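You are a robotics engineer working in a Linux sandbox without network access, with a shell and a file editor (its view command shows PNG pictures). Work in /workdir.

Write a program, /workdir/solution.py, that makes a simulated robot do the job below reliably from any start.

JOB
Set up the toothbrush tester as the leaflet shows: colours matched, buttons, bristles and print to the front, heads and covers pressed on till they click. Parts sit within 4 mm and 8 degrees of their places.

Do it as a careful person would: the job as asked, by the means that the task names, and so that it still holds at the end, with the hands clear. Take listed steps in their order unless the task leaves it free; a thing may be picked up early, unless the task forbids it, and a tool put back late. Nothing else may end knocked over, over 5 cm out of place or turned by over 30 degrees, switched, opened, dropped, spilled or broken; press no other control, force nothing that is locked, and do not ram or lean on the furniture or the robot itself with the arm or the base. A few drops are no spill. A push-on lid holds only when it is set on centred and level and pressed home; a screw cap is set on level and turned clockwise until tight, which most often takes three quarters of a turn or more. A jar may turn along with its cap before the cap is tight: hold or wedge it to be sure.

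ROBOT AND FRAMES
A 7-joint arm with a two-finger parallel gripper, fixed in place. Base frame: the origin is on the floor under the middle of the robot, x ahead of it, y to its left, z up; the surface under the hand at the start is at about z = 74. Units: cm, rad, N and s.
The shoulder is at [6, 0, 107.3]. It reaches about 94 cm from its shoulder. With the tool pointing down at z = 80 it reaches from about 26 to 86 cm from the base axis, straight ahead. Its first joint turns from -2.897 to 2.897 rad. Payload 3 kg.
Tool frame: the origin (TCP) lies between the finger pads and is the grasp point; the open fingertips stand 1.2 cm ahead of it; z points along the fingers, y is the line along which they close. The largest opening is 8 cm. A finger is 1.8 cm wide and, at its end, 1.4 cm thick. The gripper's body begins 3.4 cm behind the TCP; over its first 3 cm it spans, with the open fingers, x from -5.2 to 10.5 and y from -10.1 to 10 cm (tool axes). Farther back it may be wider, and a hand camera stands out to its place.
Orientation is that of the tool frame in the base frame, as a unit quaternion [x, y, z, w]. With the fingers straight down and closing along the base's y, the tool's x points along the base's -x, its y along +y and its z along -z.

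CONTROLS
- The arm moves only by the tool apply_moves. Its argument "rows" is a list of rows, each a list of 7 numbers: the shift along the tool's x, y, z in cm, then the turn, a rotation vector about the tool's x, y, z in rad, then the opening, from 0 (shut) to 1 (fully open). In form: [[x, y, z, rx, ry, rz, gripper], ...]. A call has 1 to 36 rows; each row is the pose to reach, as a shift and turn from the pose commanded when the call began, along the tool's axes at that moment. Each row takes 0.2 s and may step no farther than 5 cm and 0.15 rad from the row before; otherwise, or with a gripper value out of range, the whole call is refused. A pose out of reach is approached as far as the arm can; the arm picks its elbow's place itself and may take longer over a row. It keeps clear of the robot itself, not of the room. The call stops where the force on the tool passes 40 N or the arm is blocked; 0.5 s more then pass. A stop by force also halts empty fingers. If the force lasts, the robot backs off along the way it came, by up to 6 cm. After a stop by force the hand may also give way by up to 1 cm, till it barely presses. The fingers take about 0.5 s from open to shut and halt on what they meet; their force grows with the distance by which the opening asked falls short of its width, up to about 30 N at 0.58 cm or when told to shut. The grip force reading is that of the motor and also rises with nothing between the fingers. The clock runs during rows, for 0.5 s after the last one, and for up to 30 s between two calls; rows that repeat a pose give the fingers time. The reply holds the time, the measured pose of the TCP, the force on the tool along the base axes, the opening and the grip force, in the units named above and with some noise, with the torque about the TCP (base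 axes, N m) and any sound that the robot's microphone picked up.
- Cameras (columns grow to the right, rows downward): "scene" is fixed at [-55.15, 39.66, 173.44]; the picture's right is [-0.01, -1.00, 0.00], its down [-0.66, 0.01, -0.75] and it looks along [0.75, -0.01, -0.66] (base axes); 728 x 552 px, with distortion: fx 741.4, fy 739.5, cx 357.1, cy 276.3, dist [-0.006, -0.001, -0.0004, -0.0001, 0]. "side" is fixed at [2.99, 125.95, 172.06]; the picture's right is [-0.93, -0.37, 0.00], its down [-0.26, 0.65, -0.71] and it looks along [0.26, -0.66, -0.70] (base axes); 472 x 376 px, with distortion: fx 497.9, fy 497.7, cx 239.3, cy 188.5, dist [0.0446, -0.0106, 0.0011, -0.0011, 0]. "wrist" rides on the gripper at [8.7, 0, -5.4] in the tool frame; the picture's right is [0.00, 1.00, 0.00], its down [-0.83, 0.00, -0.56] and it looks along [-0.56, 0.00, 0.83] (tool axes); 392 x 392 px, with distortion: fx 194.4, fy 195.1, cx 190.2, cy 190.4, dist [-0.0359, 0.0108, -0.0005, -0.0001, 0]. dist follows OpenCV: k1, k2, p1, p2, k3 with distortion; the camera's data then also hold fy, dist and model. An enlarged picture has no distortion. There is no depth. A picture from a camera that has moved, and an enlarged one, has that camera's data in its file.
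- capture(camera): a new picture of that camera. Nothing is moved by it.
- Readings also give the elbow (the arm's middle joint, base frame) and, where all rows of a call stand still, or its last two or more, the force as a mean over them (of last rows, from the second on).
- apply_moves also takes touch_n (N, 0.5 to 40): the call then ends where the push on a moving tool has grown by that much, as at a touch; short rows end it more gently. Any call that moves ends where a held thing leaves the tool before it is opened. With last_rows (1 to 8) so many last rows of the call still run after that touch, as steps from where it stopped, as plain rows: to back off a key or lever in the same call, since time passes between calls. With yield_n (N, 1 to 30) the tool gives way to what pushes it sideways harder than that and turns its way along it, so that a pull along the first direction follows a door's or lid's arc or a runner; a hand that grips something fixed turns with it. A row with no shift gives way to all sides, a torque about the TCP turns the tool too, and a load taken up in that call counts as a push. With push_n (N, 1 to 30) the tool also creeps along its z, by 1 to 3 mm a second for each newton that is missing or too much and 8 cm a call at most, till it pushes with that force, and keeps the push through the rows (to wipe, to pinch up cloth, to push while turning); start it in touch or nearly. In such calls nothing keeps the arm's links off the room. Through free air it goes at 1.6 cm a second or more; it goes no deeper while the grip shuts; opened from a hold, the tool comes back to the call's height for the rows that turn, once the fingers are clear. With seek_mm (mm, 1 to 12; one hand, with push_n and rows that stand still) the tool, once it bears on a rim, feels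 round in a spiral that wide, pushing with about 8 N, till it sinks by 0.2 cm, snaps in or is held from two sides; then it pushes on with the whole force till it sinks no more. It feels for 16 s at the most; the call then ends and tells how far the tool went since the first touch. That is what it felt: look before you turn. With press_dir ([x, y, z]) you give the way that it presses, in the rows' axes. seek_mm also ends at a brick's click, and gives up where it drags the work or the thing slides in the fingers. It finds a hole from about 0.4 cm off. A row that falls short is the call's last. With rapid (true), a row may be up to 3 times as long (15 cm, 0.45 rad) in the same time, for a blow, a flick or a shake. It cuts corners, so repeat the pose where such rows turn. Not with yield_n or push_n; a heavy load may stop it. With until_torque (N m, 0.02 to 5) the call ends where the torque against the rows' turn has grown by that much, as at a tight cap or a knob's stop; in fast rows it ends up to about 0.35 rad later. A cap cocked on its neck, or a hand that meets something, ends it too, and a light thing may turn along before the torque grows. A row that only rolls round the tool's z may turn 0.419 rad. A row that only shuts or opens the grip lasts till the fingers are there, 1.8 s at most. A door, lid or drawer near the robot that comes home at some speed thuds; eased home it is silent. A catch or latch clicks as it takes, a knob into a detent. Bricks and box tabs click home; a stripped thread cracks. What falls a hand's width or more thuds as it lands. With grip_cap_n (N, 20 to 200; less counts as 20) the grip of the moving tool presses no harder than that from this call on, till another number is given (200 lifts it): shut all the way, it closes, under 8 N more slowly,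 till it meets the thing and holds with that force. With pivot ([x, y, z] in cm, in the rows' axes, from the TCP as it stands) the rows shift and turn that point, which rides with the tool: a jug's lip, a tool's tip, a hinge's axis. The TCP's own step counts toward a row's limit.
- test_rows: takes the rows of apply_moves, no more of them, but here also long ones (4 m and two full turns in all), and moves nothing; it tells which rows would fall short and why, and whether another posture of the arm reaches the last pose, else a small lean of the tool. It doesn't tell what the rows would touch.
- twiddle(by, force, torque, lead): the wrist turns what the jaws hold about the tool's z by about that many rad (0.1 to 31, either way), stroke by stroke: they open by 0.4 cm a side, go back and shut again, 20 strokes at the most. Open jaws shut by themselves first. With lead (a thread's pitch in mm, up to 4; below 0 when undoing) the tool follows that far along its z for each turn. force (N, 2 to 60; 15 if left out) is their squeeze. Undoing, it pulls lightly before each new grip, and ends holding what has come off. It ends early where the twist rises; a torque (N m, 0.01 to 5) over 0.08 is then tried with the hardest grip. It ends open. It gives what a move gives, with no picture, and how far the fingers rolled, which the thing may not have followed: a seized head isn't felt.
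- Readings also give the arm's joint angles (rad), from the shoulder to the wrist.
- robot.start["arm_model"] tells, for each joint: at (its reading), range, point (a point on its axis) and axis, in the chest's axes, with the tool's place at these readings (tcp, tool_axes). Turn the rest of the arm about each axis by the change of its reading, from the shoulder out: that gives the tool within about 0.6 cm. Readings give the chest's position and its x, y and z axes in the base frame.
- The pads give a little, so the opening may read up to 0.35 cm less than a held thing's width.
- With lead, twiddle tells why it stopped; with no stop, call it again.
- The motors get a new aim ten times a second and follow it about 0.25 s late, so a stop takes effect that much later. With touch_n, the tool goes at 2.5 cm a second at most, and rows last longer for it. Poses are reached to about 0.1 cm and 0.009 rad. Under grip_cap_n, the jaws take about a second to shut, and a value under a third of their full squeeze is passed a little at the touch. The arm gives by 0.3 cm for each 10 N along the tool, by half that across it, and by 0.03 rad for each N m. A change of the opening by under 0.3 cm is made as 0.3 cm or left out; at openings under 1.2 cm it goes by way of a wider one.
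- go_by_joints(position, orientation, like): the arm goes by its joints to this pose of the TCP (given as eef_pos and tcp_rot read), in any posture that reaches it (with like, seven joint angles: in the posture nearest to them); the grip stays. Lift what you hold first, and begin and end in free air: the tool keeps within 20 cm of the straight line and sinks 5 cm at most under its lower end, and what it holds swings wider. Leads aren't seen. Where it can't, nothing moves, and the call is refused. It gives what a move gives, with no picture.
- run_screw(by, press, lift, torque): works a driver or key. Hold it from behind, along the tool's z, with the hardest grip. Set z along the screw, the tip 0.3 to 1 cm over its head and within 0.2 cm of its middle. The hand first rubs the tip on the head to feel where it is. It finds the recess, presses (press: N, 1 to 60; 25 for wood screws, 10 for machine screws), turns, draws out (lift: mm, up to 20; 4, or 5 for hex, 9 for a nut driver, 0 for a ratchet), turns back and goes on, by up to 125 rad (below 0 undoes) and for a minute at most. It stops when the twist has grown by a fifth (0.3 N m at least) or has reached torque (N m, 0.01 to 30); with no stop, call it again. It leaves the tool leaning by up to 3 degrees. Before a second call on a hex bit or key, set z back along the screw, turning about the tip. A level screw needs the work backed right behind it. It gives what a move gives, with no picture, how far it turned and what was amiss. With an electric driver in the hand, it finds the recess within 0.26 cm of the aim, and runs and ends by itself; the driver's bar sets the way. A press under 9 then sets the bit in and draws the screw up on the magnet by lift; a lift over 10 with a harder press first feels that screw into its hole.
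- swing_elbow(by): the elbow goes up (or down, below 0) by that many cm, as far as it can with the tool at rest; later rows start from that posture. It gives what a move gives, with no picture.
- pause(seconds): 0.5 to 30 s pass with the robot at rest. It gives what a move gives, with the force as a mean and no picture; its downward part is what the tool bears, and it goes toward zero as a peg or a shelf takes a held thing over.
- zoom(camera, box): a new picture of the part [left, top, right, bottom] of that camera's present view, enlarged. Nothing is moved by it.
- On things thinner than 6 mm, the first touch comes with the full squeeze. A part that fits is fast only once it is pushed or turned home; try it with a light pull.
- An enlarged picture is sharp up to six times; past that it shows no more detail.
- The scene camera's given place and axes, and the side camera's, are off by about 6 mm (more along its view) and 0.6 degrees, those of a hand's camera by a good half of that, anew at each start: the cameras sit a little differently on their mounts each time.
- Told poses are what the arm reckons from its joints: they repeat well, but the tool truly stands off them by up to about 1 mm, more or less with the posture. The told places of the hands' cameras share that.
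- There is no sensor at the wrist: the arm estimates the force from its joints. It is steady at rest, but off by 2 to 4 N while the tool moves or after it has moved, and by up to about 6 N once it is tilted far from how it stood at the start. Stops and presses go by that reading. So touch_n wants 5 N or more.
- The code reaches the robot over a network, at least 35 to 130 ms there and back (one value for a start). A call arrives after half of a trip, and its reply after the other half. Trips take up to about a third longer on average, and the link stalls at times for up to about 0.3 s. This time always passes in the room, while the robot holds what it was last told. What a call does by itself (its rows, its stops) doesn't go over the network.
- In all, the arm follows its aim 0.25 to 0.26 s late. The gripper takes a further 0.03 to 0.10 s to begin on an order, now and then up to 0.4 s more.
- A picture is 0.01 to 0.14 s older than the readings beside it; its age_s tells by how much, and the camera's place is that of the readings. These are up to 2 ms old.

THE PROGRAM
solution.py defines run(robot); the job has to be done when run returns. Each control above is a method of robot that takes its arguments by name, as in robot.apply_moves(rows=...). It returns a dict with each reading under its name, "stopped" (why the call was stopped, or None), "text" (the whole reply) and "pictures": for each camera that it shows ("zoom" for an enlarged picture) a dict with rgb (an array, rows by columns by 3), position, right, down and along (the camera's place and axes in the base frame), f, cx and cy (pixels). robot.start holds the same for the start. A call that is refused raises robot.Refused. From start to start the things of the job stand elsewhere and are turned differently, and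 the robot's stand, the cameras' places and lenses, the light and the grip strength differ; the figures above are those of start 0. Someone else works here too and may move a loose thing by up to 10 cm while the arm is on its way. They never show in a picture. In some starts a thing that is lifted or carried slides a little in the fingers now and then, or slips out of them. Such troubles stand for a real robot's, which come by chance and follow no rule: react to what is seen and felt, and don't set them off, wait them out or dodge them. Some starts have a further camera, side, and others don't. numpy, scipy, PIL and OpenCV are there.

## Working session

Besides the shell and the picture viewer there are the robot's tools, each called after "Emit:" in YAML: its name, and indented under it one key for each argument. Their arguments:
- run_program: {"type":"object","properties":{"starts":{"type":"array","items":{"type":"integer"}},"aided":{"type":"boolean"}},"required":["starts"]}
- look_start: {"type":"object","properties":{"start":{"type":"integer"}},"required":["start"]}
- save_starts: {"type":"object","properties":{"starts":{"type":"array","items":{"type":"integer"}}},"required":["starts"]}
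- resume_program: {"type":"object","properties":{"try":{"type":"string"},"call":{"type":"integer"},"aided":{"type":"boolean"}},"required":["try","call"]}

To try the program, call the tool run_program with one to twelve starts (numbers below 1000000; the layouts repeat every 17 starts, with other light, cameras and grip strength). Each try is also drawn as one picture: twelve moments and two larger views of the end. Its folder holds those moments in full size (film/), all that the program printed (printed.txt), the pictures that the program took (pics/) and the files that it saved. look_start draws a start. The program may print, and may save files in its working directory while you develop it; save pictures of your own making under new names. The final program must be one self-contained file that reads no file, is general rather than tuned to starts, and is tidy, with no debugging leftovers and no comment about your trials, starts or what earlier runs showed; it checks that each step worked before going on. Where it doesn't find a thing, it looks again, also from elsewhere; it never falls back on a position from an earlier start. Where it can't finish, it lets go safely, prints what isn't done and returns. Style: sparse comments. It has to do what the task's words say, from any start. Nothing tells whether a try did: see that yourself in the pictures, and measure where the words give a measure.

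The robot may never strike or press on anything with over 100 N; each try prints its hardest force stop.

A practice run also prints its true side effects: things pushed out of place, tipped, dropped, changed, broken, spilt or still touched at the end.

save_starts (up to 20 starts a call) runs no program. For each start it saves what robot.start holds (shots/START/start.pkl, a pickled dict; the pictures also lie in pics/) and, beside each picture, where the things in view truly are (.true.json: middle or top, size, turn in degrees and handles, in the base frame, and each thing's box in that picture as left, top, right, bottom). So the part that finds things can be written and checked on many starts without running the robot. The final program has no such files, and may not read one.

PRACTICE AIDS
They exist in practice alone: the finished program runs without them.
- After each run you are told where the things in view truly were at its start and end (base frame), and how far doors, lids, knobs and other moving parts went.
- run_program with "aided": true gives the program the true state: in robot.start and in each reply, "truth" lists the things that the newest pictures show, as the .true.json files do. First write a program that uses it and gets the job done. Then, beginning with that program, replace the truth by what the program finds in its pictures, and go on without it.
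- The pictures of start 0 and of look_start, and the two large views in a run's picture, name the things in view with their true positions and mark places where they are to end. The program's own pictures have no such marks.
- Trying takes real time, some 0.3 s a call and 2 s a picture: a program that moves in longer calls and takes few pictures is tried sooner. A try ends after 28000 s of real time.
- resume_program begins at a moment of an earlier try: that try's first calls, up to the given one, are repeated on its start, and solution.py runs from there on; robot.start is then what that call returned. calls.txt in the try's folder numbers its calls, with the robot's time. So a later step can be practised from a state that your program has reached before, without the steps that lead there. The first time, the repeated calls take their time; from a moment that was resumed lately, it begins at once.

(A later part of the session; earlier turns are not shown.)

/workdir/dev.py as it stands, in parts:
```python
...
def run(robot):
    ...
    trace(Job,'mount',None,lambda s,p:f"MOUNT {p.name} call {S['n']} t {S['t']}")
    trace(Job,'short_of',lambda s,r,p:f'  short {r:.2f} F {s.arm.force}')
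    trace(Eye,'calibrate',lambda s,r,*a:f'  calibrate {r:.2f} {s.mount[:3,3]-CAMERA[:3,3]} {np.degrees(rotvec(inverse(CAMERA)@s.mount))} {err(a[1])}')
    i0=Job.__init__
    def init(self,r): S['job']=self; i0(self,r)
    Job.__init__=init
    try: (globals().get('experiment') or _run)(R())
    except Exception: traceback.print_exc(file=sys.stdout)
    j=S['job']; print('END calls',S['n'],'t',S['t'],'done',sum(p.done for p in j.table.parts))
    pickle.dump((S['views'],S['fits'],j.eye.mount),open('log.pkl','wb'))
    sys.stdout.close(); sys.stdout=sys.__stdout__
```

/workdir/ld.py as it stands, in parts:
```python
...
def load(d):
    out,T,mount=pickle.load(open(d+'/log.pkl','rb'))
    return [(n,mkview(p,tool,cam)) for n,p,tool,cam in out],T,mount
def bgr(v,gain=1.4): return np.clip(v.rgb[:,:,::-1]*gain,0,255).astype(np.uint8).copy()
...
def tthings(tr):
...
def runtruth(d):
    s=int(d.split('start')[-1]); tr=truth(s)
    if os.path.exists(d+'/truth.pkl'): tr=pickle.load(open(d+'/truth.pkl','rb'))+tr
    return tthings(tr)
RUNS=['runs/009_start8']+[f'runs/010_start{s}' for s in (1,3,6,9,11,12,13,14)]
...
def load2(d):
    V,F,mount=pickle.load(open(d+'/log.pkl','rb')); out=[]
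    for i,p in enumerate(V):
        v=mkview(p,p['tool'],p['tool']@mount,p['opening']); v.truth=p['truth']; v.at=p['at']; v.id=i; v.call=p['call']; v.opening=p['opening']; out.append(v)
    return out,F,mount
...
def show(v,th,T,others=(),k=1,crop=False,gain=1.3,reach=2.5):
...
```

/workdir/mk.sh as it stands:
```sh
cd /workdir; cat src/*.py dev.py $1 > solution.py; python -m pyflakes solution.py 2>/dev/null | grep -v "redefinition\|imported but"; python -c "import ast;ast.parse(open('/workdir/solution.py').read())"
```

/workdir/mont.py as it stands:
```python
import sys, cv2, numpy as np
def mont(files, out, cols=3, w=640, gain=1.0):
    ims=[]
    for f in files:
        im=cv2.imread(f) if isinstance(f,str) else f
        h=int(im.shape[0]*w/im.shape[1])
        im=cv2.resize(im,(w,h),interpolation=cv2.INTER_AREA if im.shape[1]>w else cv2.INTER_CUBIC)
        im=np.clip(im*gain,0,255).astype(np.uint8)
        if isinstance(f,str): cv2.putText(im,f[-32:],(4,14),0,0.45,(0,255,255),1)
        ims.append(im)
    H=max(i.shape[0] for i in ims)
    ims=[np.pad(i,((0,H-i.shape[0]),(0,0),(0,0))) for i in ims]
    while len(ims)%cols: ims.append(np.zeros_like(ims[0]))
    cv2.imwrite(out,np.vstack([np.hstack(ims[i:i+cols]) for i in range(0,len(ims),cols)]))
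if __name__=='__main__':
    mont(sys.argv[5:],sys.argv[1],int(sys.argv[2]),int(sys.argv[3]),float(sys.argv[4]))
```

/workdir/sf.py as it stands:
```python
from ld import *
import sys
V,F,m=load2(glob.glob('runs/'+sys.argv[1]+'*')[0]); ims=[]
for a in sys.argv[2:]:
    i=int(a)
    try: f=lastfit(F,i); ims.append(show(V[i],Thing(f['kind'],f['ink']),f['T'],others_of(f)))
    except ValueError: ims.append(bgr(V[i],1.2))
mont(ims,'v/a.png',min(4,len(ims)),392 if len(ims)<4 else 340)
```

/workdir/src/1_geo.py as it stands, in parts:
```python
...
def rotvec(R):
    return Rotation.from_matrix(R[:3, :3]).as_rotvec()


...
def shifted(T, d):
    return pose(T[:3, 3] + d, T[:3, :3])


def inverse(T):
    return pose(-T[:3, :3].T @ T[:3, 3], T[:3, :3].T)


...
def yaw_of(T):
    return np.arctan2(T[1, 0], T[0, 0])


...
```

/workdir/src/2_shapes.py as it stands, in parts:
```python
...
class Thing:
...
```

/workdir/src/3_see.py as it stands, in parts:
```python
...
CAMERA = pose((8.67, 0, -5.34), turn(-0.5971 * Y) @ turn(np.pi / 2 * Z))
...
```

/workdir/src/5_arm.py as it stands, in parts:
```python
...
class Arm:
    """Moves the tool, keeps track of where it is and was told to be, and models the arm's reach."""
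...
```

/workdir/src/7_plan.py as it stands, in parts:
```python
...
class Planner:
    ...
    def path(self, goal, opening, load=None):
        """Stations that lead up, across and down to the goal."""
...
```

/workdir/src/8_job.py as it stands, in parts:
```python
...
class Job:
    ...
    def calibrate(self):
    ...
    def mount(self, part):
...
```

```bash
cd /workdir; cut -c1-190 runs/015_start102/out.txt | head -36; echo; grep -v "^  sight\|^  held\|^  short\|^  grasp" runs/015_start104/out.txt | cut -c1-220 | tail -32
```

```text
  calibrate 0.14 [-0.44  0.05  0.17] [ 0.01  0.37 -0.79] err [-0.06  0.09 -0.08] yaw 0.8 tilt 0.0/0 
  stock pink cover err [0.59 0.33 0.05] yaw 15.2 tilt 0.0/0 share 0.74 v5
TAKE cradle call 27 t 55.1
  sight cradle True err [-0.09  0.18  0.  ] yaw 0.3 tilt 0.0/0 share 1.00 v12
  held True slip [ 0.04  0.08 -0.02] [ 0.12  0.07 -0.13] err [-0.12  0.15  0.14] yaw 0.6 tilt 0.1/0 share 0.99 v13
  grasp [0.  0.  2.2] yaw -90 lean 0.00 opening 3.93 share 1.00 v13
MOUNT cradle call 34 t 75.1
  held True slip [ 0.06  0.09 -0.04] [ 0.27  0.02 -0.24] err [-0.16  0.24  0.13] yaw 1.0 tilt 0.1/0 share 0.98 v14
  sight plinth True err [-0.07  0.43 -0.08] yaw 0.9 tilt 0.0/0 share 0.88 v15
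  held True slip [ 0.07  0.09 -0.05] [ 0.24  0.1  -0.25] err [-0.16  0.24  0.16] yaw 1.0 tilt 0.1/0 share 1.00 v16
  sight plinth True err [ 0.03  0.52 -0.08] yaw 1.2 tilt 0.0/0 share 0.81 v17
   [42] {'touch_n': 11} z 79.14 F [-1.5, -1.0, 1.9] op 3.93 in row 7: the force on the tool changed by as much as was asked; the commanded pose now lies on the row's line, as far alo 
  short 0.77 F [-1.5 -1.   1.9] 
  short 0.77 F [-1.5 -1.   1.9] 
  held True slip [ 0.08  0.09 -0.06] [ 0.22  0.04 -0.28] err [-0.17  0.26  0.11] yaw 0.4 tilt 0.3/0 share 1.00 v18
  sight plinth True err [ 0.02  0.51 -0.08] yaw 1.3 tilt 0.0/0 share 0.80 v19
   [48] {'touch_n': 11} z 79.19 F [-3.8, 0.0, 0.8] op 3.93 in row 7: the force on the tool changed by as much as was asked; the commanded pose now lies on the row's line, as far alo 
  short 0.83 F [-3.8  0.   0.8] 
  short 0.83 F [-3.8  0.   0.8] 
  held True slip [ 0.08  0.09 -0.07] [ 0.22 -0.03 -0.24] err [-0.16  0.19  0.14] yaw 0.9 tilt 0.2/0 share 1.00 v20
  sight plinth True err [ 0.02  0.53 -0.08] yaw 1.4 tilt 0.0/0 share 0.75 v21
   [54] {'touch_n': 11} z 79.16 F [-1.4, -1.2, 2.3] op 3.93 in row 7: the force on the tool changed by as much as was asked; the commanded pose now lies on the row's line, as far alo 
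  short 0.80 F [-1.4 -1.2  2.3] 
  short 0.80 F [-1.4 -1.2  2.3] 
  held True slip [ 0.09  0.09 -0.07] [ 0.26 -0.06 -0.22] err [-0.16  0.17  0.11] yaw 1.4 tilt 0.1/0 share 0.99 v22
  sight plinth True err [ 0.01  0.51 -0.08] yaw 1.3 tilt 0.0/0 share 0.76 v23
   [60] {'touch_n': 11} z 79.14 F [-0.6, 0.2, 0.1] op 3.93 in row 7: the force on the tool changed by as much as was asked; the commanded pose now lies on the row's line, as far alo 
  short 0.79 F [-0.6  0.2  0.1] 
  short 0.79 F [-0.6  0.2  0.1] 
TROUBLE the cradle did not go home
MOUNT cradle call 61 t 104.8
  held True slip [ 0.09  0.09 -0.07] [ 0.33 -0.11 -0.22] err [-0.21  0.23  0.1 ] yaw 0.5 tilt 0.5/0 share 0.99 v24
  sight plinth True err [-0.02  0.34 -0.08] yaw 1.0 tilt 0.0/0 share 0.91 v25
  held True slip [ 0.09  0.09 -0.08] [ 0.34 -0.04 -0.3 ] err [-0.26  0.18  0.14] yaw 0.9 tilt 0.4/1 share 0.99 v26
  sight plinth True err [-0.03  0.52 -0.08] yaw 1.3 tilt 0.0/0 share 0.70 v27
   [69] {'touch_n': 11} z 79.16 F [-0.2, -0.5, -0.3] op 3.93 in row 7: the force on the tool changed by as much as was asked; the commanded pose now lies on the row's line, as far alo 

TAKE teal handle call 111 t 203.4
TROUBLE the teal handle slipped out
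   !! teal toothbrush handle [16.2, 48.9, 85.5] -43.0 -> [16.3, 49.0, 88.4] -43.0 tilt 0
   !! teal toothbrush handle [16.3, 49.0, 88.4] -43.0 -> [11.6, 55.4, 102.7] -46.0 tilt 12
   !! teal toothbrush handle [11.6, 55.4, 102.7] -46.0 -> [27.4, 40.1, 100.8] -46.0 tilt 12
   !! teal toothbrush handle [27.4, 40.1, 100.8] -46.0 -> [42.7, 35.6, 114.0] -48.0 tilt 22
   !! teal toothbrush handle [42.7, 35.6, 114.0] -48.0 -> [44.4, 23.2, 100.8] -48.0 tilt 11
   !! teal toothbrush handle [44.4, 23.2, 100.7] -48.0 -> [58.1, 8.6, 102.7] -52.0 tilt 11
  stock poster holder None; teal handle err [ -1.11  -4.18 -20.7 ] yaw 1.4 tilt 0.0/11; teal head None share 1.00 v47
   !! teal toothbrush handle [58.1, 8.6, 102.7] -52.0 -> [11.6, 55.5, 102.7] -52.0 tilt 11
   !! teal toothbrush handle [11.6, 55.5, 102.7] -52.0 -> [27.5, 40.2, 100.8] -52.0 tilt 11
   !! teal toothbrush handle [27.5, 40.2, 100.8] -52.0 -> [42.7, 35.6, 114.0] -52.0 tilt 22
   !! teal toothbrush handle [42.7, 35.6, 114.0] -52.0 -> [44.5, 23.2, 100.8] -52.0 tilt 11
   !! teal toothbrush handle [44.5, 23.2, 100.8] -52.0 -> [58.1, 8.6, 102.7] -53.0 tilt 11
   !! teal toothbrush handle [58.1, 8.6, 102.7] -53.0 -> [64.4, -10.5, 102.8] -53.0 tilt 3
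   !! teal toothbrush handle [64.4, -10.5, 102.8] -53.0 -> [64.5, 22.1, 102.8] -53.0 tilt 3
   !! teal toothbrush handle [64.5, 22.1, 102.8] -53.0 -> [42.7, 35.6, 102.8] -53.0 tilt 3
   !! teal toothbrush handle [42.7, 35.6, 102.8] -53.0 -> [29.3, 57.5, 102.7] -53.0 tilt 3
   !! teal toothbrush handle [29.3, 57.6, 102.8] -53.0 -> [2.5, 66.1, 102.8] -53.0 tilt 3
   !! teal toothbrush handle [2.5, 66.1, 102.8] -53.0 -> [25.6, 18.7, 102.8] -54.0 tilt 3
  stock teal handle err [ 30.94 -13.83 -20.8 ] yaw 3.4 tilt 0.0/3; teal head None share 0.98 v58
TAKE teal handle call 150 t 278.9
   !! teal toothbrush handle [25.6, 18.7, 102.8] -54.0 -> [18.9, 11.0, 75.2] -43.0 tilt 91
   [151] {} z 92.6 F [-0.7, 0.7, 0.9] op 4.33  thud
TROUBLE the teal handle is not where it was
  stock poster holder err [-0.84 -1.01  0.  ] yaw -7.8 tilt 0.0/0; teal handle err [37.64 -6.13  6.8 ] yaw -8.6 tilt 0.0/91; teal head None share 0.99 v64
  stock teal handle err [2.69 2.47 6.8 ] yaw -8.6 tilt 0.0/91; teal cover err [11.22  2.24  0.05] yaw 36.6 tilt 0.0/0 share 0.95 v75
TAKE teal handle call 185 t 360.1
TROUBLE there is no way to take the teal handle
  stock poster holder None; teal handle err [37.64 -6.23  6.8 ] yaw -9.6 tilt 0.0/91; teal head None share 0.99 v80
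  stock teal handle err [2.76 2.78 6.8 ] yaw -10.6 tilt 0.0/91 share 1.00 v91
END calls 218 t 431.7 done 3
```

```bash
cd /workdir; grep -n -A6 "TAKE teal handle call 111" runs/015_start104/out.txt | cut -c1-250; sed -n 112,122p runs/015_start104/calls.txt | cut -c1-330; for s in 102 103 104 105 106 107; do head -1 runs/015_start$s/out.txt; done; python sf.py 015_start102 6 7 8 9 10 11 15 17
```

```text
55:TAKE teal handle call 111 t 203.4
56-  sight teal handle True err [0.08 0.1  0.  ] yaw -0.0 tilt 0.0/0 share 0.94 v42
57-TROUBLE the teal handle slipped out
58-   !! teal toothbrush handle [16.2, 48.9, 85.5] -43.0 -> [16.3, 49.0, 88.4] -43.0 tilt 0
59-   !! teal toothbrush handle [16.3, 49.0, 88.4] -43.0 -> [11.6, 55.4, 102.7] -46.0 tilt 12
60-   !! teal toothbrush handle [11.6, 55.4, 102.7] -46.0 -> [27.4, 40.1, 100.8] -46.0 tilt 12
61-   !! teal toothbrush handle [27.4, 40.1, 100.8] -46.0 -> [42.7, 35.6, 114.0] -48.0 tilt 22
112 208.2 s apply_moves
113 208.3 s zoom
114 209.5 s apply_moves
115 212.5 s apply_moves
116 214.4 s apply_moves
117 216.8 s apply_moves
118 218.0 s apply_moves
119 220.9 s apply_moves
120 221.0 s zoom
121 223.9 s apply_moves
122 224.0 s zoom
  calibrate 0.14 [-0.44  0.05  0.17] [ 0.01  0.37 -0.79] err [-0.06  0.09 -0.08] yaw 0.8 tilt 0.0/0 
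  calibrate 0.08 [-0.1  -0.23  0.39] [0.24 0.24 0.01] err [ 0.   -0.02 -0.1 ] yaw -0.1 tilt 0.0/0 
  calibrate 0.09 [ 0.25  0.17 -0.7 ] [ 0.12 -0.1  -0.11] err [ 0.09  0.01 -0.04] yaw 0.1 tilt 0.0/0 
  calibrate 0.08 [ 0.46  0.24 -0.73] [ 0.26 -0.02  0.33] err [-0.02  0.   -0.04] yaw 0.1 tilt 0.0/0 
  calibrate 0.12 [ 0.29  0.19 -0.73] [ 0.05 -0.49 -0.19] err [ 0.06  0.02 -0.04] yaw -0.2 tilt 0.0/0 
  calibrate 0.10 [ 0.19  0.15 -0.46] [-0.18  0.45  0.47] err [ 0.01  0.06 -0.06] yaw -0.0 tilt 0.0/0 
```

View /workdir/v/a.png

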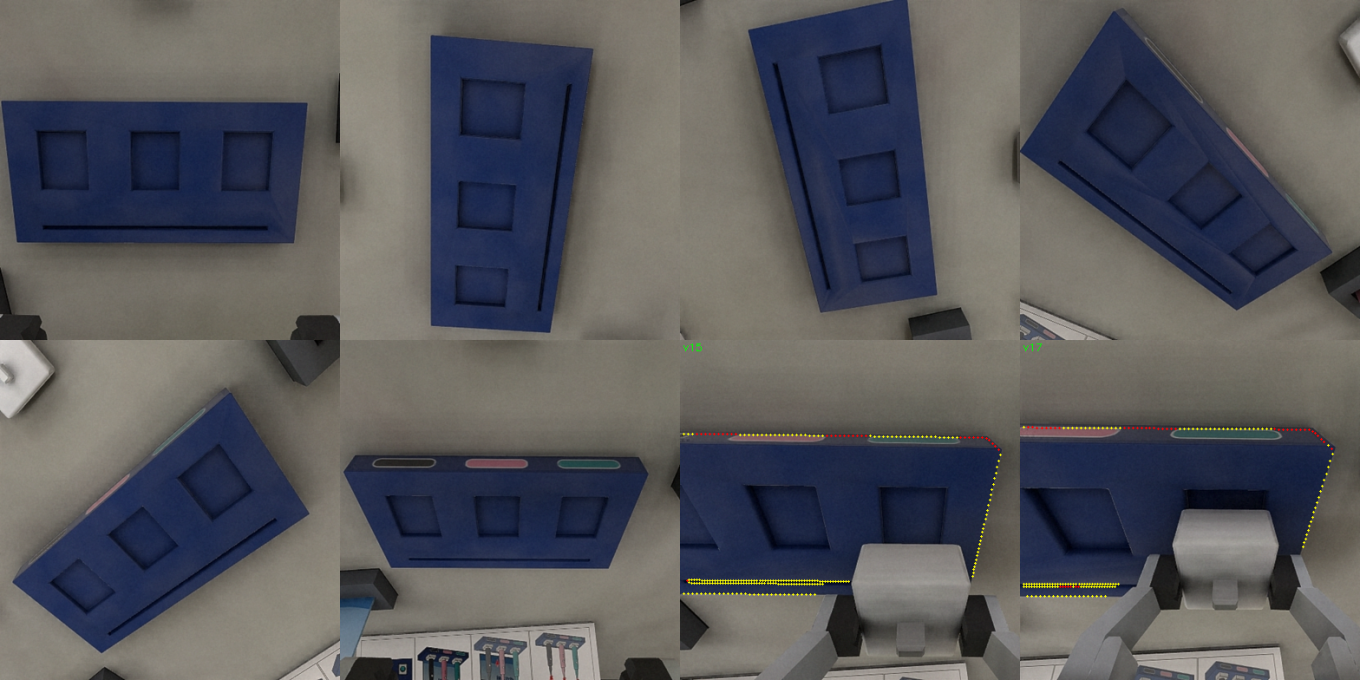

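```bash
cd /workdir; cat > tc.py <<'E'
from ld import *
import sys
class E(Eye):
    def __init__(s): s.mount=CAMERA.copy()
ims=[]
for d in sorted(glob.glob('runs/015_*')):
    V,F,m=load2(d)
    first=[f for f in F if f['kind']=='plinth'][0]
    n=min(f['views'][0] for f in F if f['kind']=='cradle' and len(f['views'])==1)
    vs=V[n-6:n]; pl=Thing('plinth','blue',first['T'])
    tr=[t for t in runtruth(d) if t.kind=='plinth'][0]
    e=E(); r=e.calibrate(vs,pl)
    print(d,'start err',first['T'][:3,3]-tr.T[:3,3],np.degrees(yaw_of(first['T'])-yaw_of(tr.T)).round(2),'res %.2f'%r,'err',pl.T[:3,3]-tr.T[:3,3],np.degrees(yaw_of(pl.T)-yaw_of(tr.T)).round(2),np.degrees(rotvec(inverse(CAMERA)@e.mount)))
    if d.endswith('102'): ims+=[show(v,pl,pl.T) for v in vs]
    else: ims.append(show(V[n+5],pl,pl.T))
mont(ims,'v/a.png',4,392)
E
python tc.py
```

```text
runs/015_start102 start err [-1.151  0.678 -0.   ] 0.12 res 0.14 err [-0.057  0.092 -0.076] 0.83 [ 0.014  0.371 -0.786]Traceback (most recent call last):
  File "/workdir/tc.py", line 11, in <module>
    tr=[t for t in runtruth(d) if t.kind=='plinth'][0]
       ~~~~~~~~~~~~~~~~~~~~~~~~~~~~~~~~~~~~~~~~~~~~^^^
IndexError: list index out of range
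```

View /workdir/v/a.png

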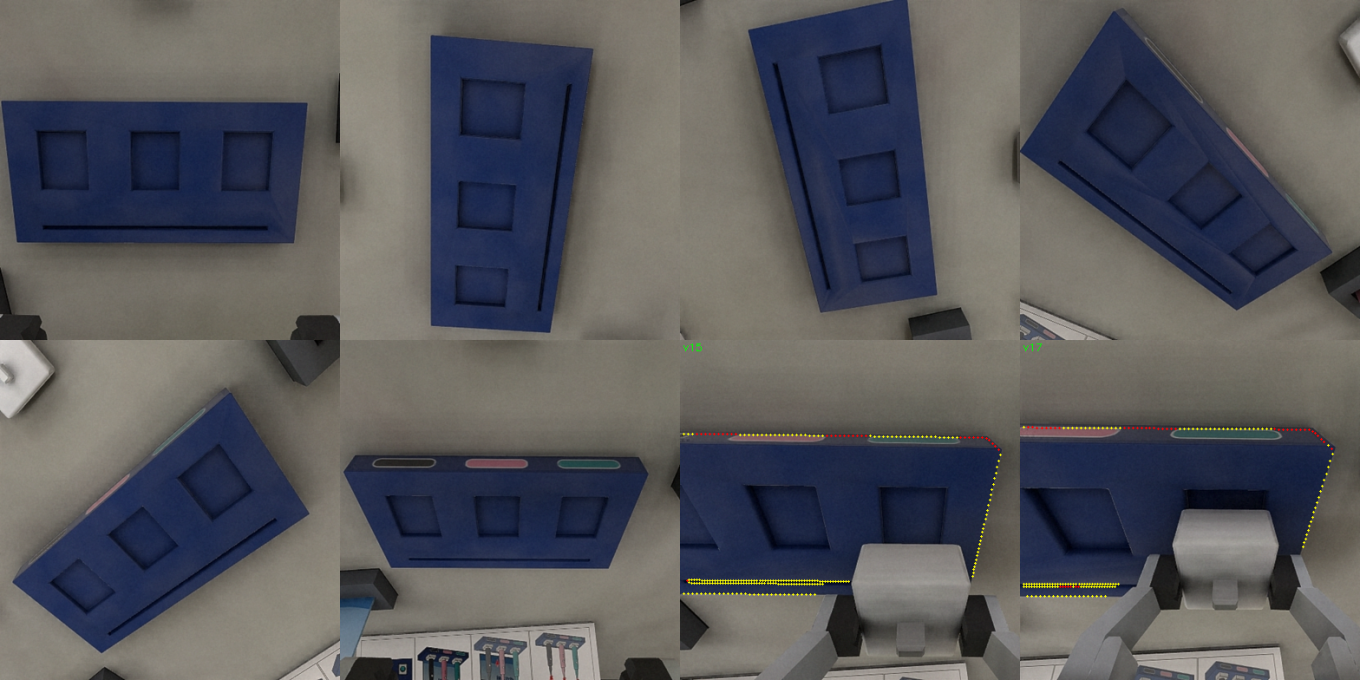

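```bash
cd /workdir; cat >> ld.py <<'E'
def vtruth(V,kind,ink=None):
    for v in V:
        for k,i,t in v.truth:
            if k==kind and ink in (None,i): return tthings([t])[0]
E
sed -i "s/tr=\[t for t in runtruth(d) if t.kind=='plinth'\]\[0\]/tr=vtruth(V,'plinth')/" tc.py; python tc.py
```

```text
runs/015_start102 start err [-1.151  0.678 -0.   ] 0.12 res 0.14 err [-0.057  0.092 -0.076] 0.83 [ 0.014  0.371 -0.786]
runs/015_start103 start err [11.236 -1.458  0.   ] -86.31 res 0.44 err [ 9.825 -0.84  -2.061] -93.2 [-2.966  0.457  3.244]
runs/015_start104 start err [-0.28   0.156 -0.   ] -0.05 res 0.09 err [ 0.091  0.008 -0.038] 0.05 [ 0.119 -0.103 -0.11 ]
runs/015_start105 start err [ 0.381  0.118 -0.   ] 0.43 res 0.08 err [-0.019  0.001 -0.038] 0.06 [ 0.264 -0.017  0.33 ]
runs/015_start106 start err [ 0.386 -0.158 -0.   ] -0.39 res 0.12 err [ 0.061  0.023 -0.042] -0.22 [ 0.046 -0.489 -0.187]
runs/015_start107 start err [-1.5   -0.588  0.   ] 1.53 res 0.10 err [ 0.006  0.056 -0.058] -0.02 [-0.18   0.454  0.472]
```

View /workdir/v/a.png

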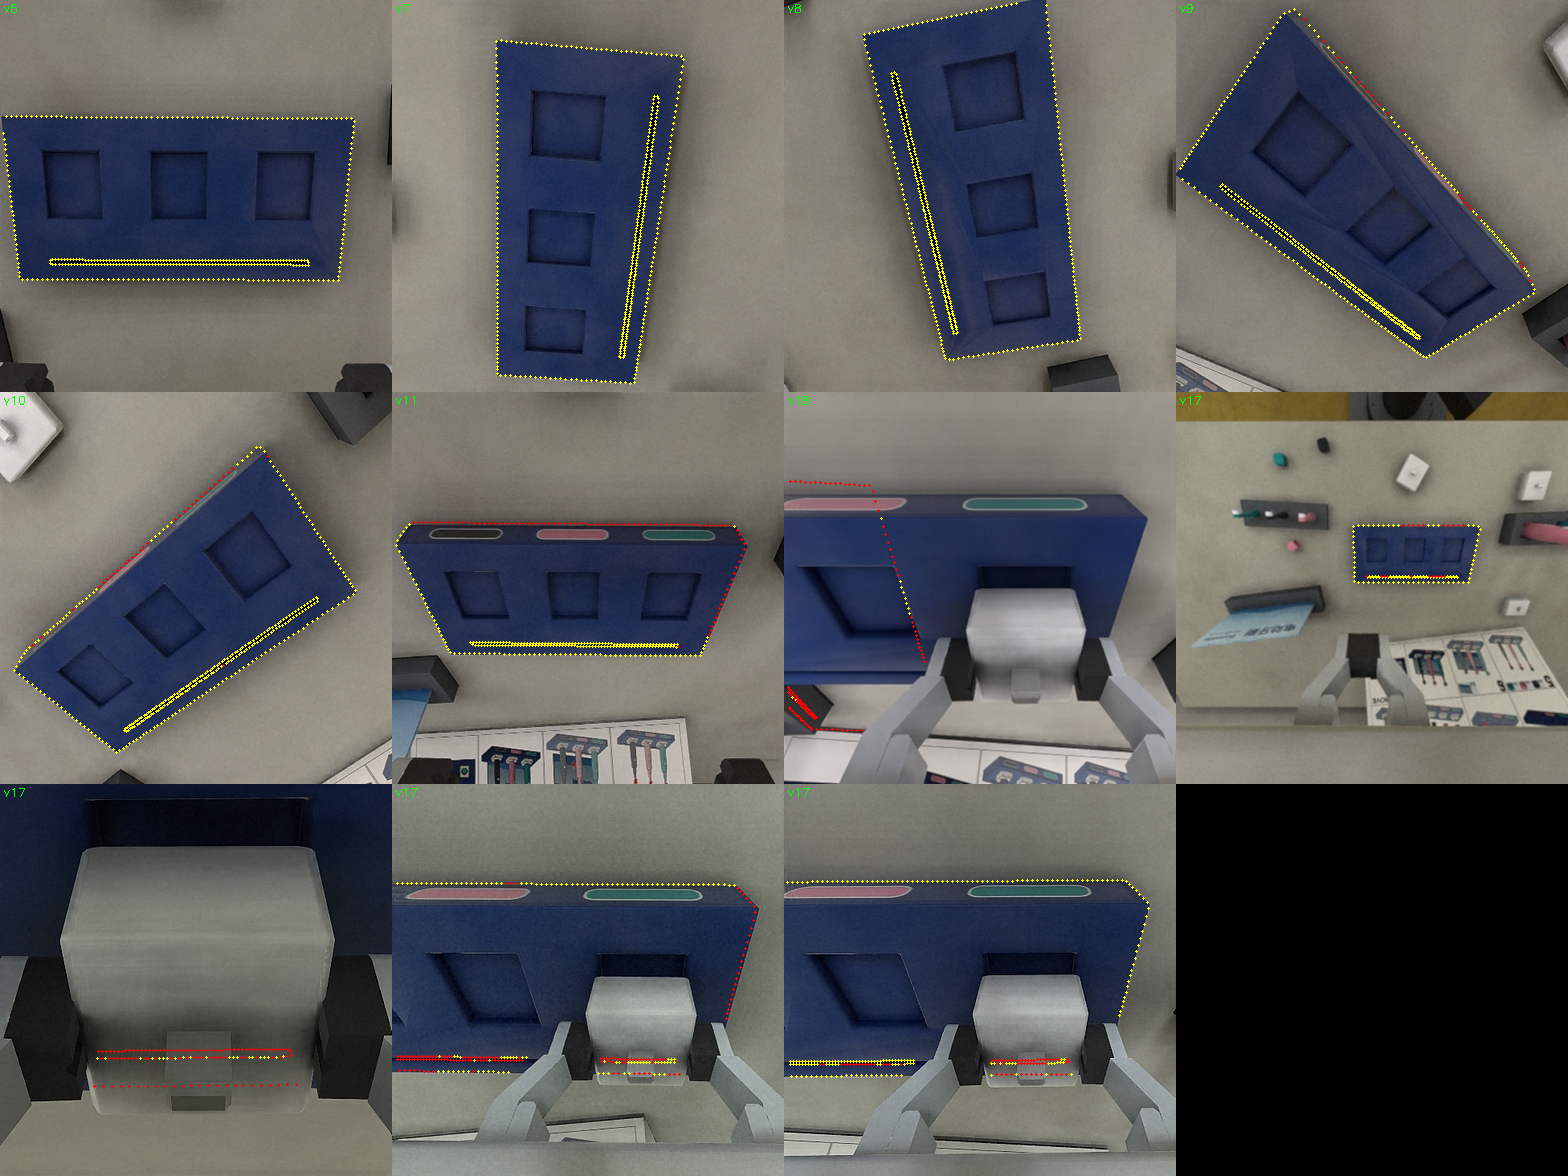

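```bash
cd /workdir; for s in 103 106 107; do echo == $s; sed -n 2,18p runs/015_start$s/out.txt | cut -c1-130; done; echo; sed -n 2,24p runs/015_start104/out.txt | cut -c1-200
```

```text
== 103
  stock  share 1.00 v6
TAKE cradle call 29 t 59.2
  sight cradle True err [ 0.02 -0.06  0.  ] yaw -0.3 tilt 0.0/0 share 1.00 v13
  held True slip [ 0.01 -0.01  0.02] [ 0.1  -0.21 -0.06] err [-0.01 -0.11  0.04] yaw -0.4 tilt 0.0/0 share 0.92 v14
  grasp [0.  0.  2.2] yaw -90 lean 0.00 opening 3.93 share 1.00 v14
MOUNT cradle call 36 t 78.2
  held True slip [ 0.01 -0.02  0.02] [ 0.07 -0.37 -0.06] err [-0.02 -0.12 -0.01] yaw -0.2 tilt 0.1/0 share 0.95 v15
  sight plinth True err [ 0.03 -0.03 -0.1 ] yaw -0.2 tilt 0.0/0 share 0.85 v16
  held True slip [ 0.01 -0.01  0.01] [ 0.02 -0.37 -0.06] err [-0.01 -0.13  0.02] yaw -0.2 tilt 0.5/0 share 0.94 v17
  sight plinth True err [ 0.14  0.1  -0.1 ] yaw -0.4 tilt 0.0/0 share 0.83 v18
   [44] {'touch_n': 11} z 79.23 F [1.6, 1.0, 0.2] op 3.93 in row 8: the force on the tool changed by as much as was asked; the com
  short 0.82 F [1.6 1.  0.2] 
  short 0.82 F [1.6 1.  0.2] 
  held True slip [ 0.01 -0.02  0.01] [ 0.05 -0.61 -0.11] err [ 0.05 -0.06  0.05] yaw 0.3 tilt 0.2/0 share 0.91 v19
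  sight plinth True err [ 0.14  0.1  -0.1 ] yaw -0.4 tilt 0.0/0 share 0.84 v20
   [50] {'touch_n': 11} z 79.15 F [-0.3, -0.3, 0.5] op 3.93 in row 8: the force on the tool changed by as much as was asked; the c
  short 0.74 F [-0.3 -0.3  0.5] 
== 106
  stock  share 1.00 v5
TAKE cradle call 27 t 56.5
  sight cradle True err [-0.08  0.01  0.  ] yaw 0.3 tilt 0.0/0 share 1.00 v12
  held True slip [-0.02  0.08 -0.06] [-0.13 -0.38  0.18] err [-0.04  0.    0.09] yaw -0.6 tilt 0.2/0 share 0.97 v13
  grasp [0.  0.  2.2] yaw -90 lean 0.00 opening 3.94 share 1.00 v13
MOUNT cradle call 34 t 77.2
  held True slip [-0.01  0.08 -0.07] [-0.27 -0.48  0.2 ] err [0.01 0.08 0.08] yaw -0.3 tilt 0.1/0 share 0.93 v14
  sight plinth True err [ 0.09  0.12 -0.04] yaw -0.4 tilt 0.0/0 share 0.85 v15
  held True slip [-0.    0.08 -0.08] [-0.29 -0.52  0.24] err [-0.04  0.08  0.05] yaw -0.2 tilt 0.2/0 share 1.00 v16
  sight plinth True err [ 0.12  0.23 -0.04] yaw -0.4 tilt 0.0/0 share 0.82 v17
   [42] {'touch_n': 11} z 79.17 F [0.8, 2.5, 0.4] op 3.94 in row 8: the force on the tool changed by as much as was asked; the com
  short 0.79 F [0.8 2.5 0.4] 
  short 0.79 F [0.8 2.5 0.4] 
  held True slip [ 0.    0.08 -0.09] [-0.32 -0.64  0.24] err [0.01 0.13 0.14] yaw -0.3 tilt 0.3/0 share 1.00 v18
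  sight plinth True err [ 0.12  0.23 -0.04] yaw -0.3 tilt 0.0/0 share 0.85 v19
   [48] {'touch_n': 11} z 79.12 F [0.5, 1.1, 2.0] op 3.94 in row 7: the force on the tool changed by as much as was asked; the com
  short 0.75 F [0.5 1.1 2. ] 
== 107
  stock  share 0.99 v5
TAKE cradle call 27 t 56.6
  sight cradle True err [-0.05  0.03  0.  ] yaw -0.5 tilt 0.0/0 share 1.00 v12
  held True slip [ 0.03  0.01 -0.  ] [-0.   -0.04 -0.04] err [-0.01 -0.01  0.09] yaw -0.6 tilt 0.1/0 share 0.90 v13
  grasp [0.  0.  2.2] yaw -90 lean 0.00 opening 3.93 share 1.00 v13
MOUNT cradle call 34 t 78.0
  held True slip [ 0.06  0.01 -0.  ] [ 0.02 -0.1  -0.05] err [ 0.03 -0.01  0.12] yaw -0.0 tilt 0.1/0 share 0.99 v14
  sight plinth True err [ 0.08  0.11 -0.06] yaw -0.3 tilt 0.0/0 share 0.82 v15
  held True slip [ 0.07  0.01 -0.01] [ 0.08 -0.12 -0.07] err [-0.03  0.01  0.02] yaw -0.0 tilt 0.4/0 share 1.00 v16
  sight plinth True err [ 0.09  0.11 -0.06] yaw -0.6 tilt 0.0/0 share 0.75 v17
   [42] {'touch_n': 11} z 79.24 F [0.4, 1.7, 0.6] op 3.93 in row 9: the force on the tool changed by as much as was asked; the com
  short 0.81 F [0.4 1.7 0.6] 
  short 0.81 F [0.4 1.7 0.6] 
  held True slip [ 0.08  0.01 -0.02] [ 0.03 -0.24 -0.07] err [0.03 0.05 0.03] yaw 0.5 tilt 0.3/0 share 1.00 v18
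  sight plinth True err [ 0.12  0.19 -0.06] yaw -0.4 tilt 0.0/0 share 0.75 v19
   [48] {'touch_n': 11} z 79.18 F [1.0, -0.5, 1.4] op 3.93 in row 7: the force on the tool changed by as much as was asked; the co
  short 0.76 F [ 1.  -0.5  1.4] 

  stock  share 1.00 v5
TAKE cradle call 27 t 55.1
  sight cradle True err [0.06 0.08 0.  ] yaw 0.0 tilt 0.0/0 share 1.00 v12
  sight cradle True err [0.05 0.08 0.  ] yaw 0.0 tilt 0.0/0 share 1.00 v13
   [35] {} z 82.23 F [0.3, -0.2, 0.0] op 0.0 in row 9: the held thing left the tool; the commanded pose is now the measured one 
TROUBLE the cradle slipped out
  stock poster holder err [-0.92 -1.07  0.  ] yaw -8.1 tilt 0.0/0 share 0.99 v18
TAKE cradle call 46 t 95.2
  sight cradle True err [0.   0.04 0.  ] yaw -0.4 tilt 0.0/0 share 1.00 v19
  held True slip [-0.01  0.01 -0.06] [-0.   -0.12 -0.02] err [-0.01 -0.01  0.06] yaw 0.4 tilt 0.2/0 share 0.99 v20
  grasp [0.  0.  2.2] yaw 0 lean 0.00 opening 4.72 share 1.00 v20
MOUNT cradle call 53 t 116.8
  held True slip [ 0.02  0.01 -0.08] [ 0.01  0.   -0.06] err [0.02 0.06 0.06] yaw -0.1 tilt 0.2/0 share 0.96 v21
  sight plinth True err [ 0.12  0.06 -0.04] yaw 0.1 tilt 0.0/0 share 1.00 v22
  held True slip [ 0.02  0.01 -0.09] [ 0.03 -0.01 -0.09] err [ 0.03 -0.02  0.07] yaw 0.3 tilt 0.4/0 share 0.94 v23
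  sight plinth True err [ 0.09  0.12 -0.04] yaw -0.1 tilt 0.0/0 share 0.79 v24
   [61] {'touch_n': 11} z 78.98 F [-1.4, -0.3, -0.6] op 4.72 in row 9: the force on the tool changed by as much as was asked; the commanded pose now lies on the row's line, as far alo 
  short 0.61 F [-1.4 -0.3 -0.6] 
  short 0.61 F [-1.4 -0.3 -0.6] 
  held True slip [ 0.03  0.01 -0.1 ] [ 0.06 -0.04 -0.09] err [ 0.04 -0.    0.1 ] yaw -0.1 tilt 0.3/0 share 0.96 v25
  sight plinth True err [ 0.06  0.14 -0.04] yaw -0.1 tilt 0.0/0 share 0.77 v26
   [67] {'touch_n': 11} z 78.9 F [-0.1, -1.0, 0.2] op 4.72 in row 9: the force on the tool changed by as much as was asked; the commanded pose now lies on the row's line, as far alo 
  short 0.53 F [-0.1 -1.   0.2] 
```

```bash
cd /workdir; cat > x3.py <<'E'
def experiment(robot):
    arm=Arm(robot); arm.width=0
    print('start',arm.at[:3,3],arm.force)
    r=robot.apply_moves(rows=[[0,0,0,0,0,0,0]]*3,push_n=12,seek_mm=4)
    print(r['text'])
    r=robot.apply_moves(rows=[[0,0,0,0,0,0,0]]*3)
    print(r['text'])
E
sed -i "s/    j=S\['job'\]; print('END calls'/    if 'job' not in S: sys.stdout.close(); sys.stdout=sys.__stdout__; print(open('out.txt').read()); return\n    j=S['job']; print('END calls'/" dev.py
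sh mk.sh x3.py
python - <<'E'
import sys; sys.path.insert(0,'/workdir')
from ld import *
ims=[]
for s,ids in ((102,(16,14)),(103,(17,15)),(104,(23,21)),(105,(16,14)),(106,(16,14)),(107,(16,14))):
    V,F,m=load2(f'/workdir/runs/015_start{s}'); ims+=[bgr(V[i],1.8) for i in ids[:1]]
mont(ims,'/workdir/v/a.png',3,450)
E
```

```text
(no output)
```

Emit:
resume_program:
  try: "015_start102"
  call: 42
  aided: true

```text
start 102: the program ran to its end; ended at 89 s after 2 calls; force stops 0; side effects: tb cradle0 is still touched; picture: runs/016_start102/film.png
truly, at the start (base frame, cm): brush cradle middle [19.9, 72.7, 75.6], turned 100.0 degrees; teal toothbrush handle middle [16.9, 53.7, 82.0], turned -41.0 degrees; brush cradle middle [27.2, 28.5, 75.6], turned -135.0 degrees; pink toothbrush handle middle [21.6, 49.6, 82.0], turned -41.0 degrees; brush cradle middle [14.1, 39.4, 75.6], turned -120.0 degrees; black toothbrush handle middle [12.2, 57.8, 82.0], turned -41.0 degrees; back card middle [68.6, 30.7, 81.4], turned -39.0 degrees; teal brush head middle [58.0, 12.2, 78.7], turned -44.0 degrees; teal head cover middle [49.8, 9.8, 75.0], turned 73.0 degrees; pink brush head middle [50.0, 19.8, 78.7], turned -44.0 degrees; pink head cover middle [62.7, 8.3, 75.0], turned -60.0 degrees; black brush head middle [54.0, 16.0, 78.7], turned -44.0 degrees; black head cover middle [36.6, 16.0, 75.0], turned -72.0 degrees; head holder middle [54.1, 16.1, 75.3], turned -44.0 degrees
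truly, at the end (base frame, cm): brush cradle middle [33.6, 44.6, 77.9], turned 135.0 degrees; teal toothbrush handle middle [16.9, 53.7, 82.0], turned -41.0 degrees; brush cradle middle [27.2, 28.5, 75.6], turned -135.0 degrees; pink toothbrush handle middle [21.6, 49.6, 82.0], turned -41.0 degrees; brush cradle middle [14.1, 39.4, 75.6], turned -120.0 degrees; black toothbrush handle middle [12.2, 57.8, 82.0], turned -41.0 degrees; back card middle [68.6, 30.7, 81.4], turned -39.0 degrees; teal brush head middle [58.0, 12.2, 78.7], turned -44.0 degrees; teal head cover middle [49.8, 9.8, 75.0], turned 73.0 degrees; pink brush head middle [50.0, 19.8, 78.7], turned -44.0 degrees; pink head cover middle [62.7, 8.3, 75.0], turned -60.0 degrees; black brush head middle [54.0, 16.0, 78.7], turned -44.0 degrees; black head cover middle [36.6, 16.0, 75.0], turned -72.0 degrees; tester plinth middle [40.0, 40.0, 75.5], turned -45.0 degrees; handle holder middle [16.9, 53.7, 75.7], turned -41.0 degrees; head holder middle [54.1, 16.1, 75.3], turned -44.0 degrees
start [33.61 44.97 79.16] [-1.5 -1.   1.9]
   [1] {'push_n': 12, 'seek_mm': 4} z 78.6 F [-1.8, -0.5, 1.6] op 3.93 in row 3: it sank and bears again, or is held from two sides; the commanded pose is now the measured one 
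time_s: 87.9
eef_pos: [33.5, 44.83, 78.6]
tcp_rot: [-0.391, 0.92, 0.001, 0.001]
force: [-1.8, -0.5, 1.6]
mean force: [-2.99, -2.19, 6.44]
torque: [-0.06, -0.23, -0.06]
opening: 3.93
finger_force: 36.8
joint angles: [0.442, 0.553, 0.515, 2.253, -0.609, 0.466, 0.641]
elbow: [24.8, 13.4, 130.4]
joints allow a turn about the tool's z of: [2.618, -4.538]
the tool went since the first touch: [-0.11, -0.13, -0.58]
chest position: [0.0, -0.0, 107.29]
chest axes: [[1.0, 0.0, 0.0001], [0.0, 1.0, 0.0], [-0.0001, 0.0, 1.0]]
stopped in row 3: it sank and bears again, or is held from two sides; the commanded pose is now the measured one
Traceback (most recent call last):
  File "solution.py", line 1202, in run
    try: (globals().get('experiment') or _run)(R())
         ~~~~~~~~~~~~~~~~~~~~~~~~~~~~~~~~~~~~~^^^^^
  File "solution.py", line 1213, in experiment
    r=robot.apply_moves(rows=[[0,0,0,0,0,0,0]]*3)
  File "solution.py", line 1159, in g
    if o and not (S['job'].held and (S['job'].held.kind,S['job'].held.ink)==(kind,ink)) and norm(np.array(o['centre'])-t['centre'])>0.8: print(f"   !! {t['name']} {o['centre']} {o['yaw']} -> {t['centre']} {t['yaw']} tilt {t['tilt']}")
                  ~^^^^^^^
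KeyError: 'job'
```

View /workdir/v/a.png

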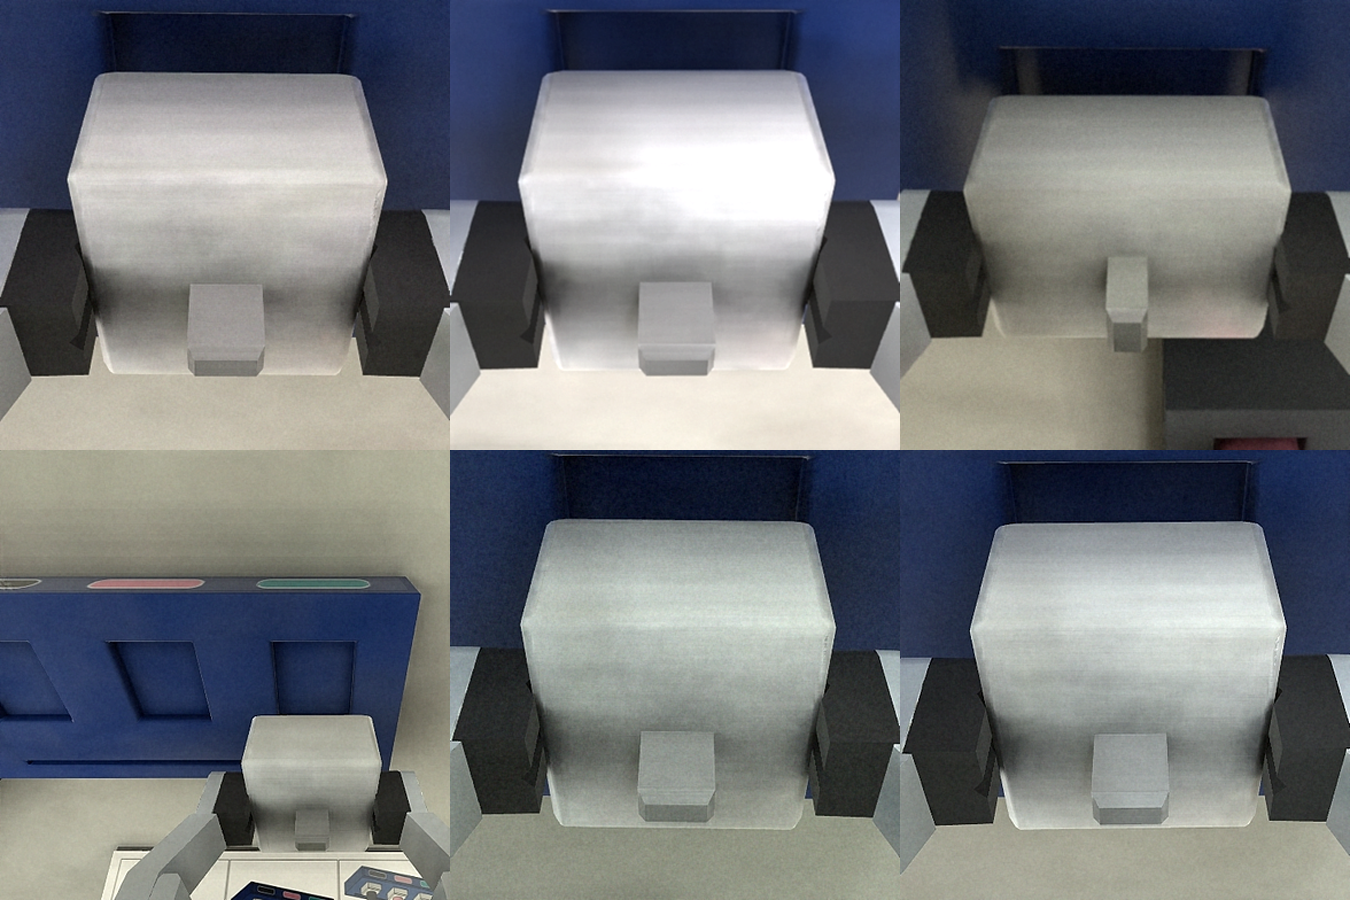

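```bash
cd /workdir; cat > tc.py <<'E'
from ld import *
import sys
class E(Eye):
    def __init__(s): s.mount=CAMERA.copy()
def sets():
    for d in sorted(glob.glob('runs/01[45]_*')+glob.glob('runs/0[2-9]*_*')):
        if not os.path.exists(d+'/log.pkl'): continue
        V,F,m=load2(d)
        c=[f['views'][0] for f in F if f['kind']=='cradle' and len(f['views'])==1]
        if not c: continue
        n=min(c); first=[f for f in F if f['kind']=='plinth' and f['views'][-1]<n-6][-1]
        yield d,V[n-6:n],first['T'],vtruth(V,'plinth').T
    for d in RUNS:
        out,T,m=load(d); vs=[v for n,v in out if n.startswith('cal')]
        if len(vs)>=4: yield d,vs,shifted(T,(.5,-.5,0)),[t for t in runtruth(d) if t.kind=='plinth' ][0].T if any(t.kind=='plinth' for t in runtruth(d)) else T
if __name__=='__main__':
  for d,vs,T0,Tt in sets():
    for T in (T0,Tt):
        pl=Thing('plinth','blue',T); e=E(); r=e.calibrate(vs,pl)
        print(d[5:],len(vs),'res %.2f'%r,'err',pl.T[:3,3]-Tt[:3,3],np.degrees(yaw_of(pl.T)-yaw_of(Tt)).round(2),e.mount[:3,3]-CAMERA[:3,3],np.degrees(rotvec(inverse(CAMERA)@e.mount)))
E
sed -i "s/'job' not in S: sys/'job' not in S: sys/; s/if o and not (S\['job'\].held/if o and 'job' in S and not (S['job'].held/" dev.py; python tc.py; python -c "
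from ld import *
print([n for n,v in load(RUNS[1])[0]])"
```

```text
014_start0 6 res 0.11 err [-0.05  -0.071 -0.088] -0.04 [ 0.44  -0.19   0.153] [-0.285  0.226  0.195]
014_start0 6 res 0.10 err [-0.05  -0.071 -0.09 ] -0.04 [ 0.439 -0.191  0.154] [-0.285  0.227  0.198]
015_start102 6 res 0.14 err [-0.057  0.092 -0.076] 0.83 [-0.44   0.046  0.171] [ 0.014  0.371 -0.786]
015_start102 6 res 0.14 err [-0.057  0.092 -0.076] 0.83 [-0.44   0.046  0.171] [ 0.013  0.372 -0.789]
015_start103 6 res 0.08 err [ 0.004 -0.023 -0.103] -0.15 [-0.104 -0.23   0.386] [0.238 0.244 0.006]
015_start103 6 res 0.08 err [ 0.004 -0.023 -0.103] -0.15 [-0.104 -0.231  0.386] [0.238 0.245 0.005]
015_start104 6 res 0.09 err [ 0.091  0.008 -0.038] 0.05 [ 0.253  0.17  -0.699] [ 0.119 -0.103 -0.11 ]
015_start104 6 res 0.09 err [ 0.092  0.008 -0.038] 0.06 [ 0.253  0.171 -0.7  ] [ 0.118 -0.103 -0.113]
015_start105 6 res 0.08 err [-0.019  0.001 -0.038] 0.06 [ 0.463  0.241 -0.728] [ 0.264 -0.017  0.33 ]
015_start105 6 res 0.08 err [-0.019  0.001 -0.038] 0.06 [ 0.463  0.24  -0.728] [ 0.264 -0.017  0.332]
015_start106 6 res 0.12 err [ 0.061  0.023 -0.042] -0.22 [ 0.292  0.186 -0.731] [ 0.046 -0.489 -0.187]
015_start106 6 res 0.12 err [ 0.061  0.023 -0.043] -0.22 [ 0.292  0.186 -0.731] [ 0.046 -0.489 -0.188]
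015_start107 6 res 0.10 err [ 0.006  0.056 -0.058] -0.02 [ 0.187  0.155 -0.459] [-0.18   0.454  0.472]
015_start107 6 res 0.10 err [ 0.006  0.056 -0.058] -0.02 [ 0.187  0.155 -0.459] [-0.181  0.452  0.473]
009_start8 6 res 0.13 err [-0.076  0.052 -0.123] -0.23 [-0.04   0.069 -0.069] [ 0.282  0.128 -0.197]
009_start8 6 res 0.13 err [-0.076  0.052 -0.124] -0.23 [-0.04   0.069 -0.069] [ 0.282  0.128 -0.198]
010_start1 6 res 0.10 err [-0.089  0.039 -0.103] -0.08 [-0.177  0.32   0.215] [-0.097 -0.192 -0.001]
010_start1 6 res 0.10 err [-0.089  0.039 -0.103] -0.08 [-0.177  0.32   0.215] [-0.097 -0.191 -0.001]
010_start3 6 res 0.12 err [-0.047 -0.079 -0.152] 0.02 [ 0.391 -0.194  0.121] [-0.198  0.205  0.106]
010_start3 6 res 0.12 err [-0.047 -0.079 -0.152] 0.01 [ 0.391 -0.194  0.121] [-0.198  0.204  0.107]
010_start6 6 res 0.10 err [ 0.071  0.031 -0.13 ] -0.17 [ 0.442 -0.001 -0.138] [0.081 0.027 0.157]
010_start6 6 res 0.10 err [ 0.07   0.031 -0.129] -0.18 [ 0.443 -0.001 -0.138] [0.079 0.026 0.159]
010_start9 6 res 0.11 err [ 0.037  0.058 -0.1  ] 0.02 [ 0.285  0.044 -0.298] [ 0.319  0.345 -0.05 ]
010_start9 6 res 0.11 err [ 0.037  0.059 -0.101] 0.02 [ 0.284  0.045 -0.297] [ 0.32   0.344 -0.048]
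010_start11 6 res 0.10 err [-0.031 -0.02  -0.058] 0.11 [ 0.12  -0.044 -0.145] [-0.197  0.056  0.132]
010_start11 6 res 0.10 err [-0.031 -0.02  -0.058] 0.11 [ 0.119 -0.045 -0.144] [-0.197  0.058  0.131]
010_start12 6 res 0.12 err [-0.048 -0.044 -0.112] -0.03 [0.145 0.119 0.082] [-0.052  0.034 -0.194]
010_start12 6 res 0.12 err [-0.048 -0.044 -0.112] -0.03 [0.143 0.117 0.082] [-0.05   0.037 -0.196]
010_start13 6 res 0.13 err [-0.05  -0.084 -0.212] -0.05 [-0.278 -0.194  0.702] [-0.236  0.527  0.121]
010_start13 6 res 0.13 err [-0.05  -0.084 -0.212] -0.05 [-0.277 -0.195  0.702] [-0.237  0.529  0.12 ]
010_start14 6 res 0.10 err [-0.049 -0.019 -0.055] -0.27 [ 0.357 -0.136 -0.677] [0.314 0.178 0.335]
010_start14 6 res 0.10 err [-0.049 -0.019 -0.055] -0.27 [ 0.357 -0.137 -0.677] [0.314 0.179 0.334]
['first', 'cal', 'cal', 'cal', 'cal', 'cal', 'cal', 'fingers', 'survey', 'survey', 'survey', 'survey', 'leaf']
```

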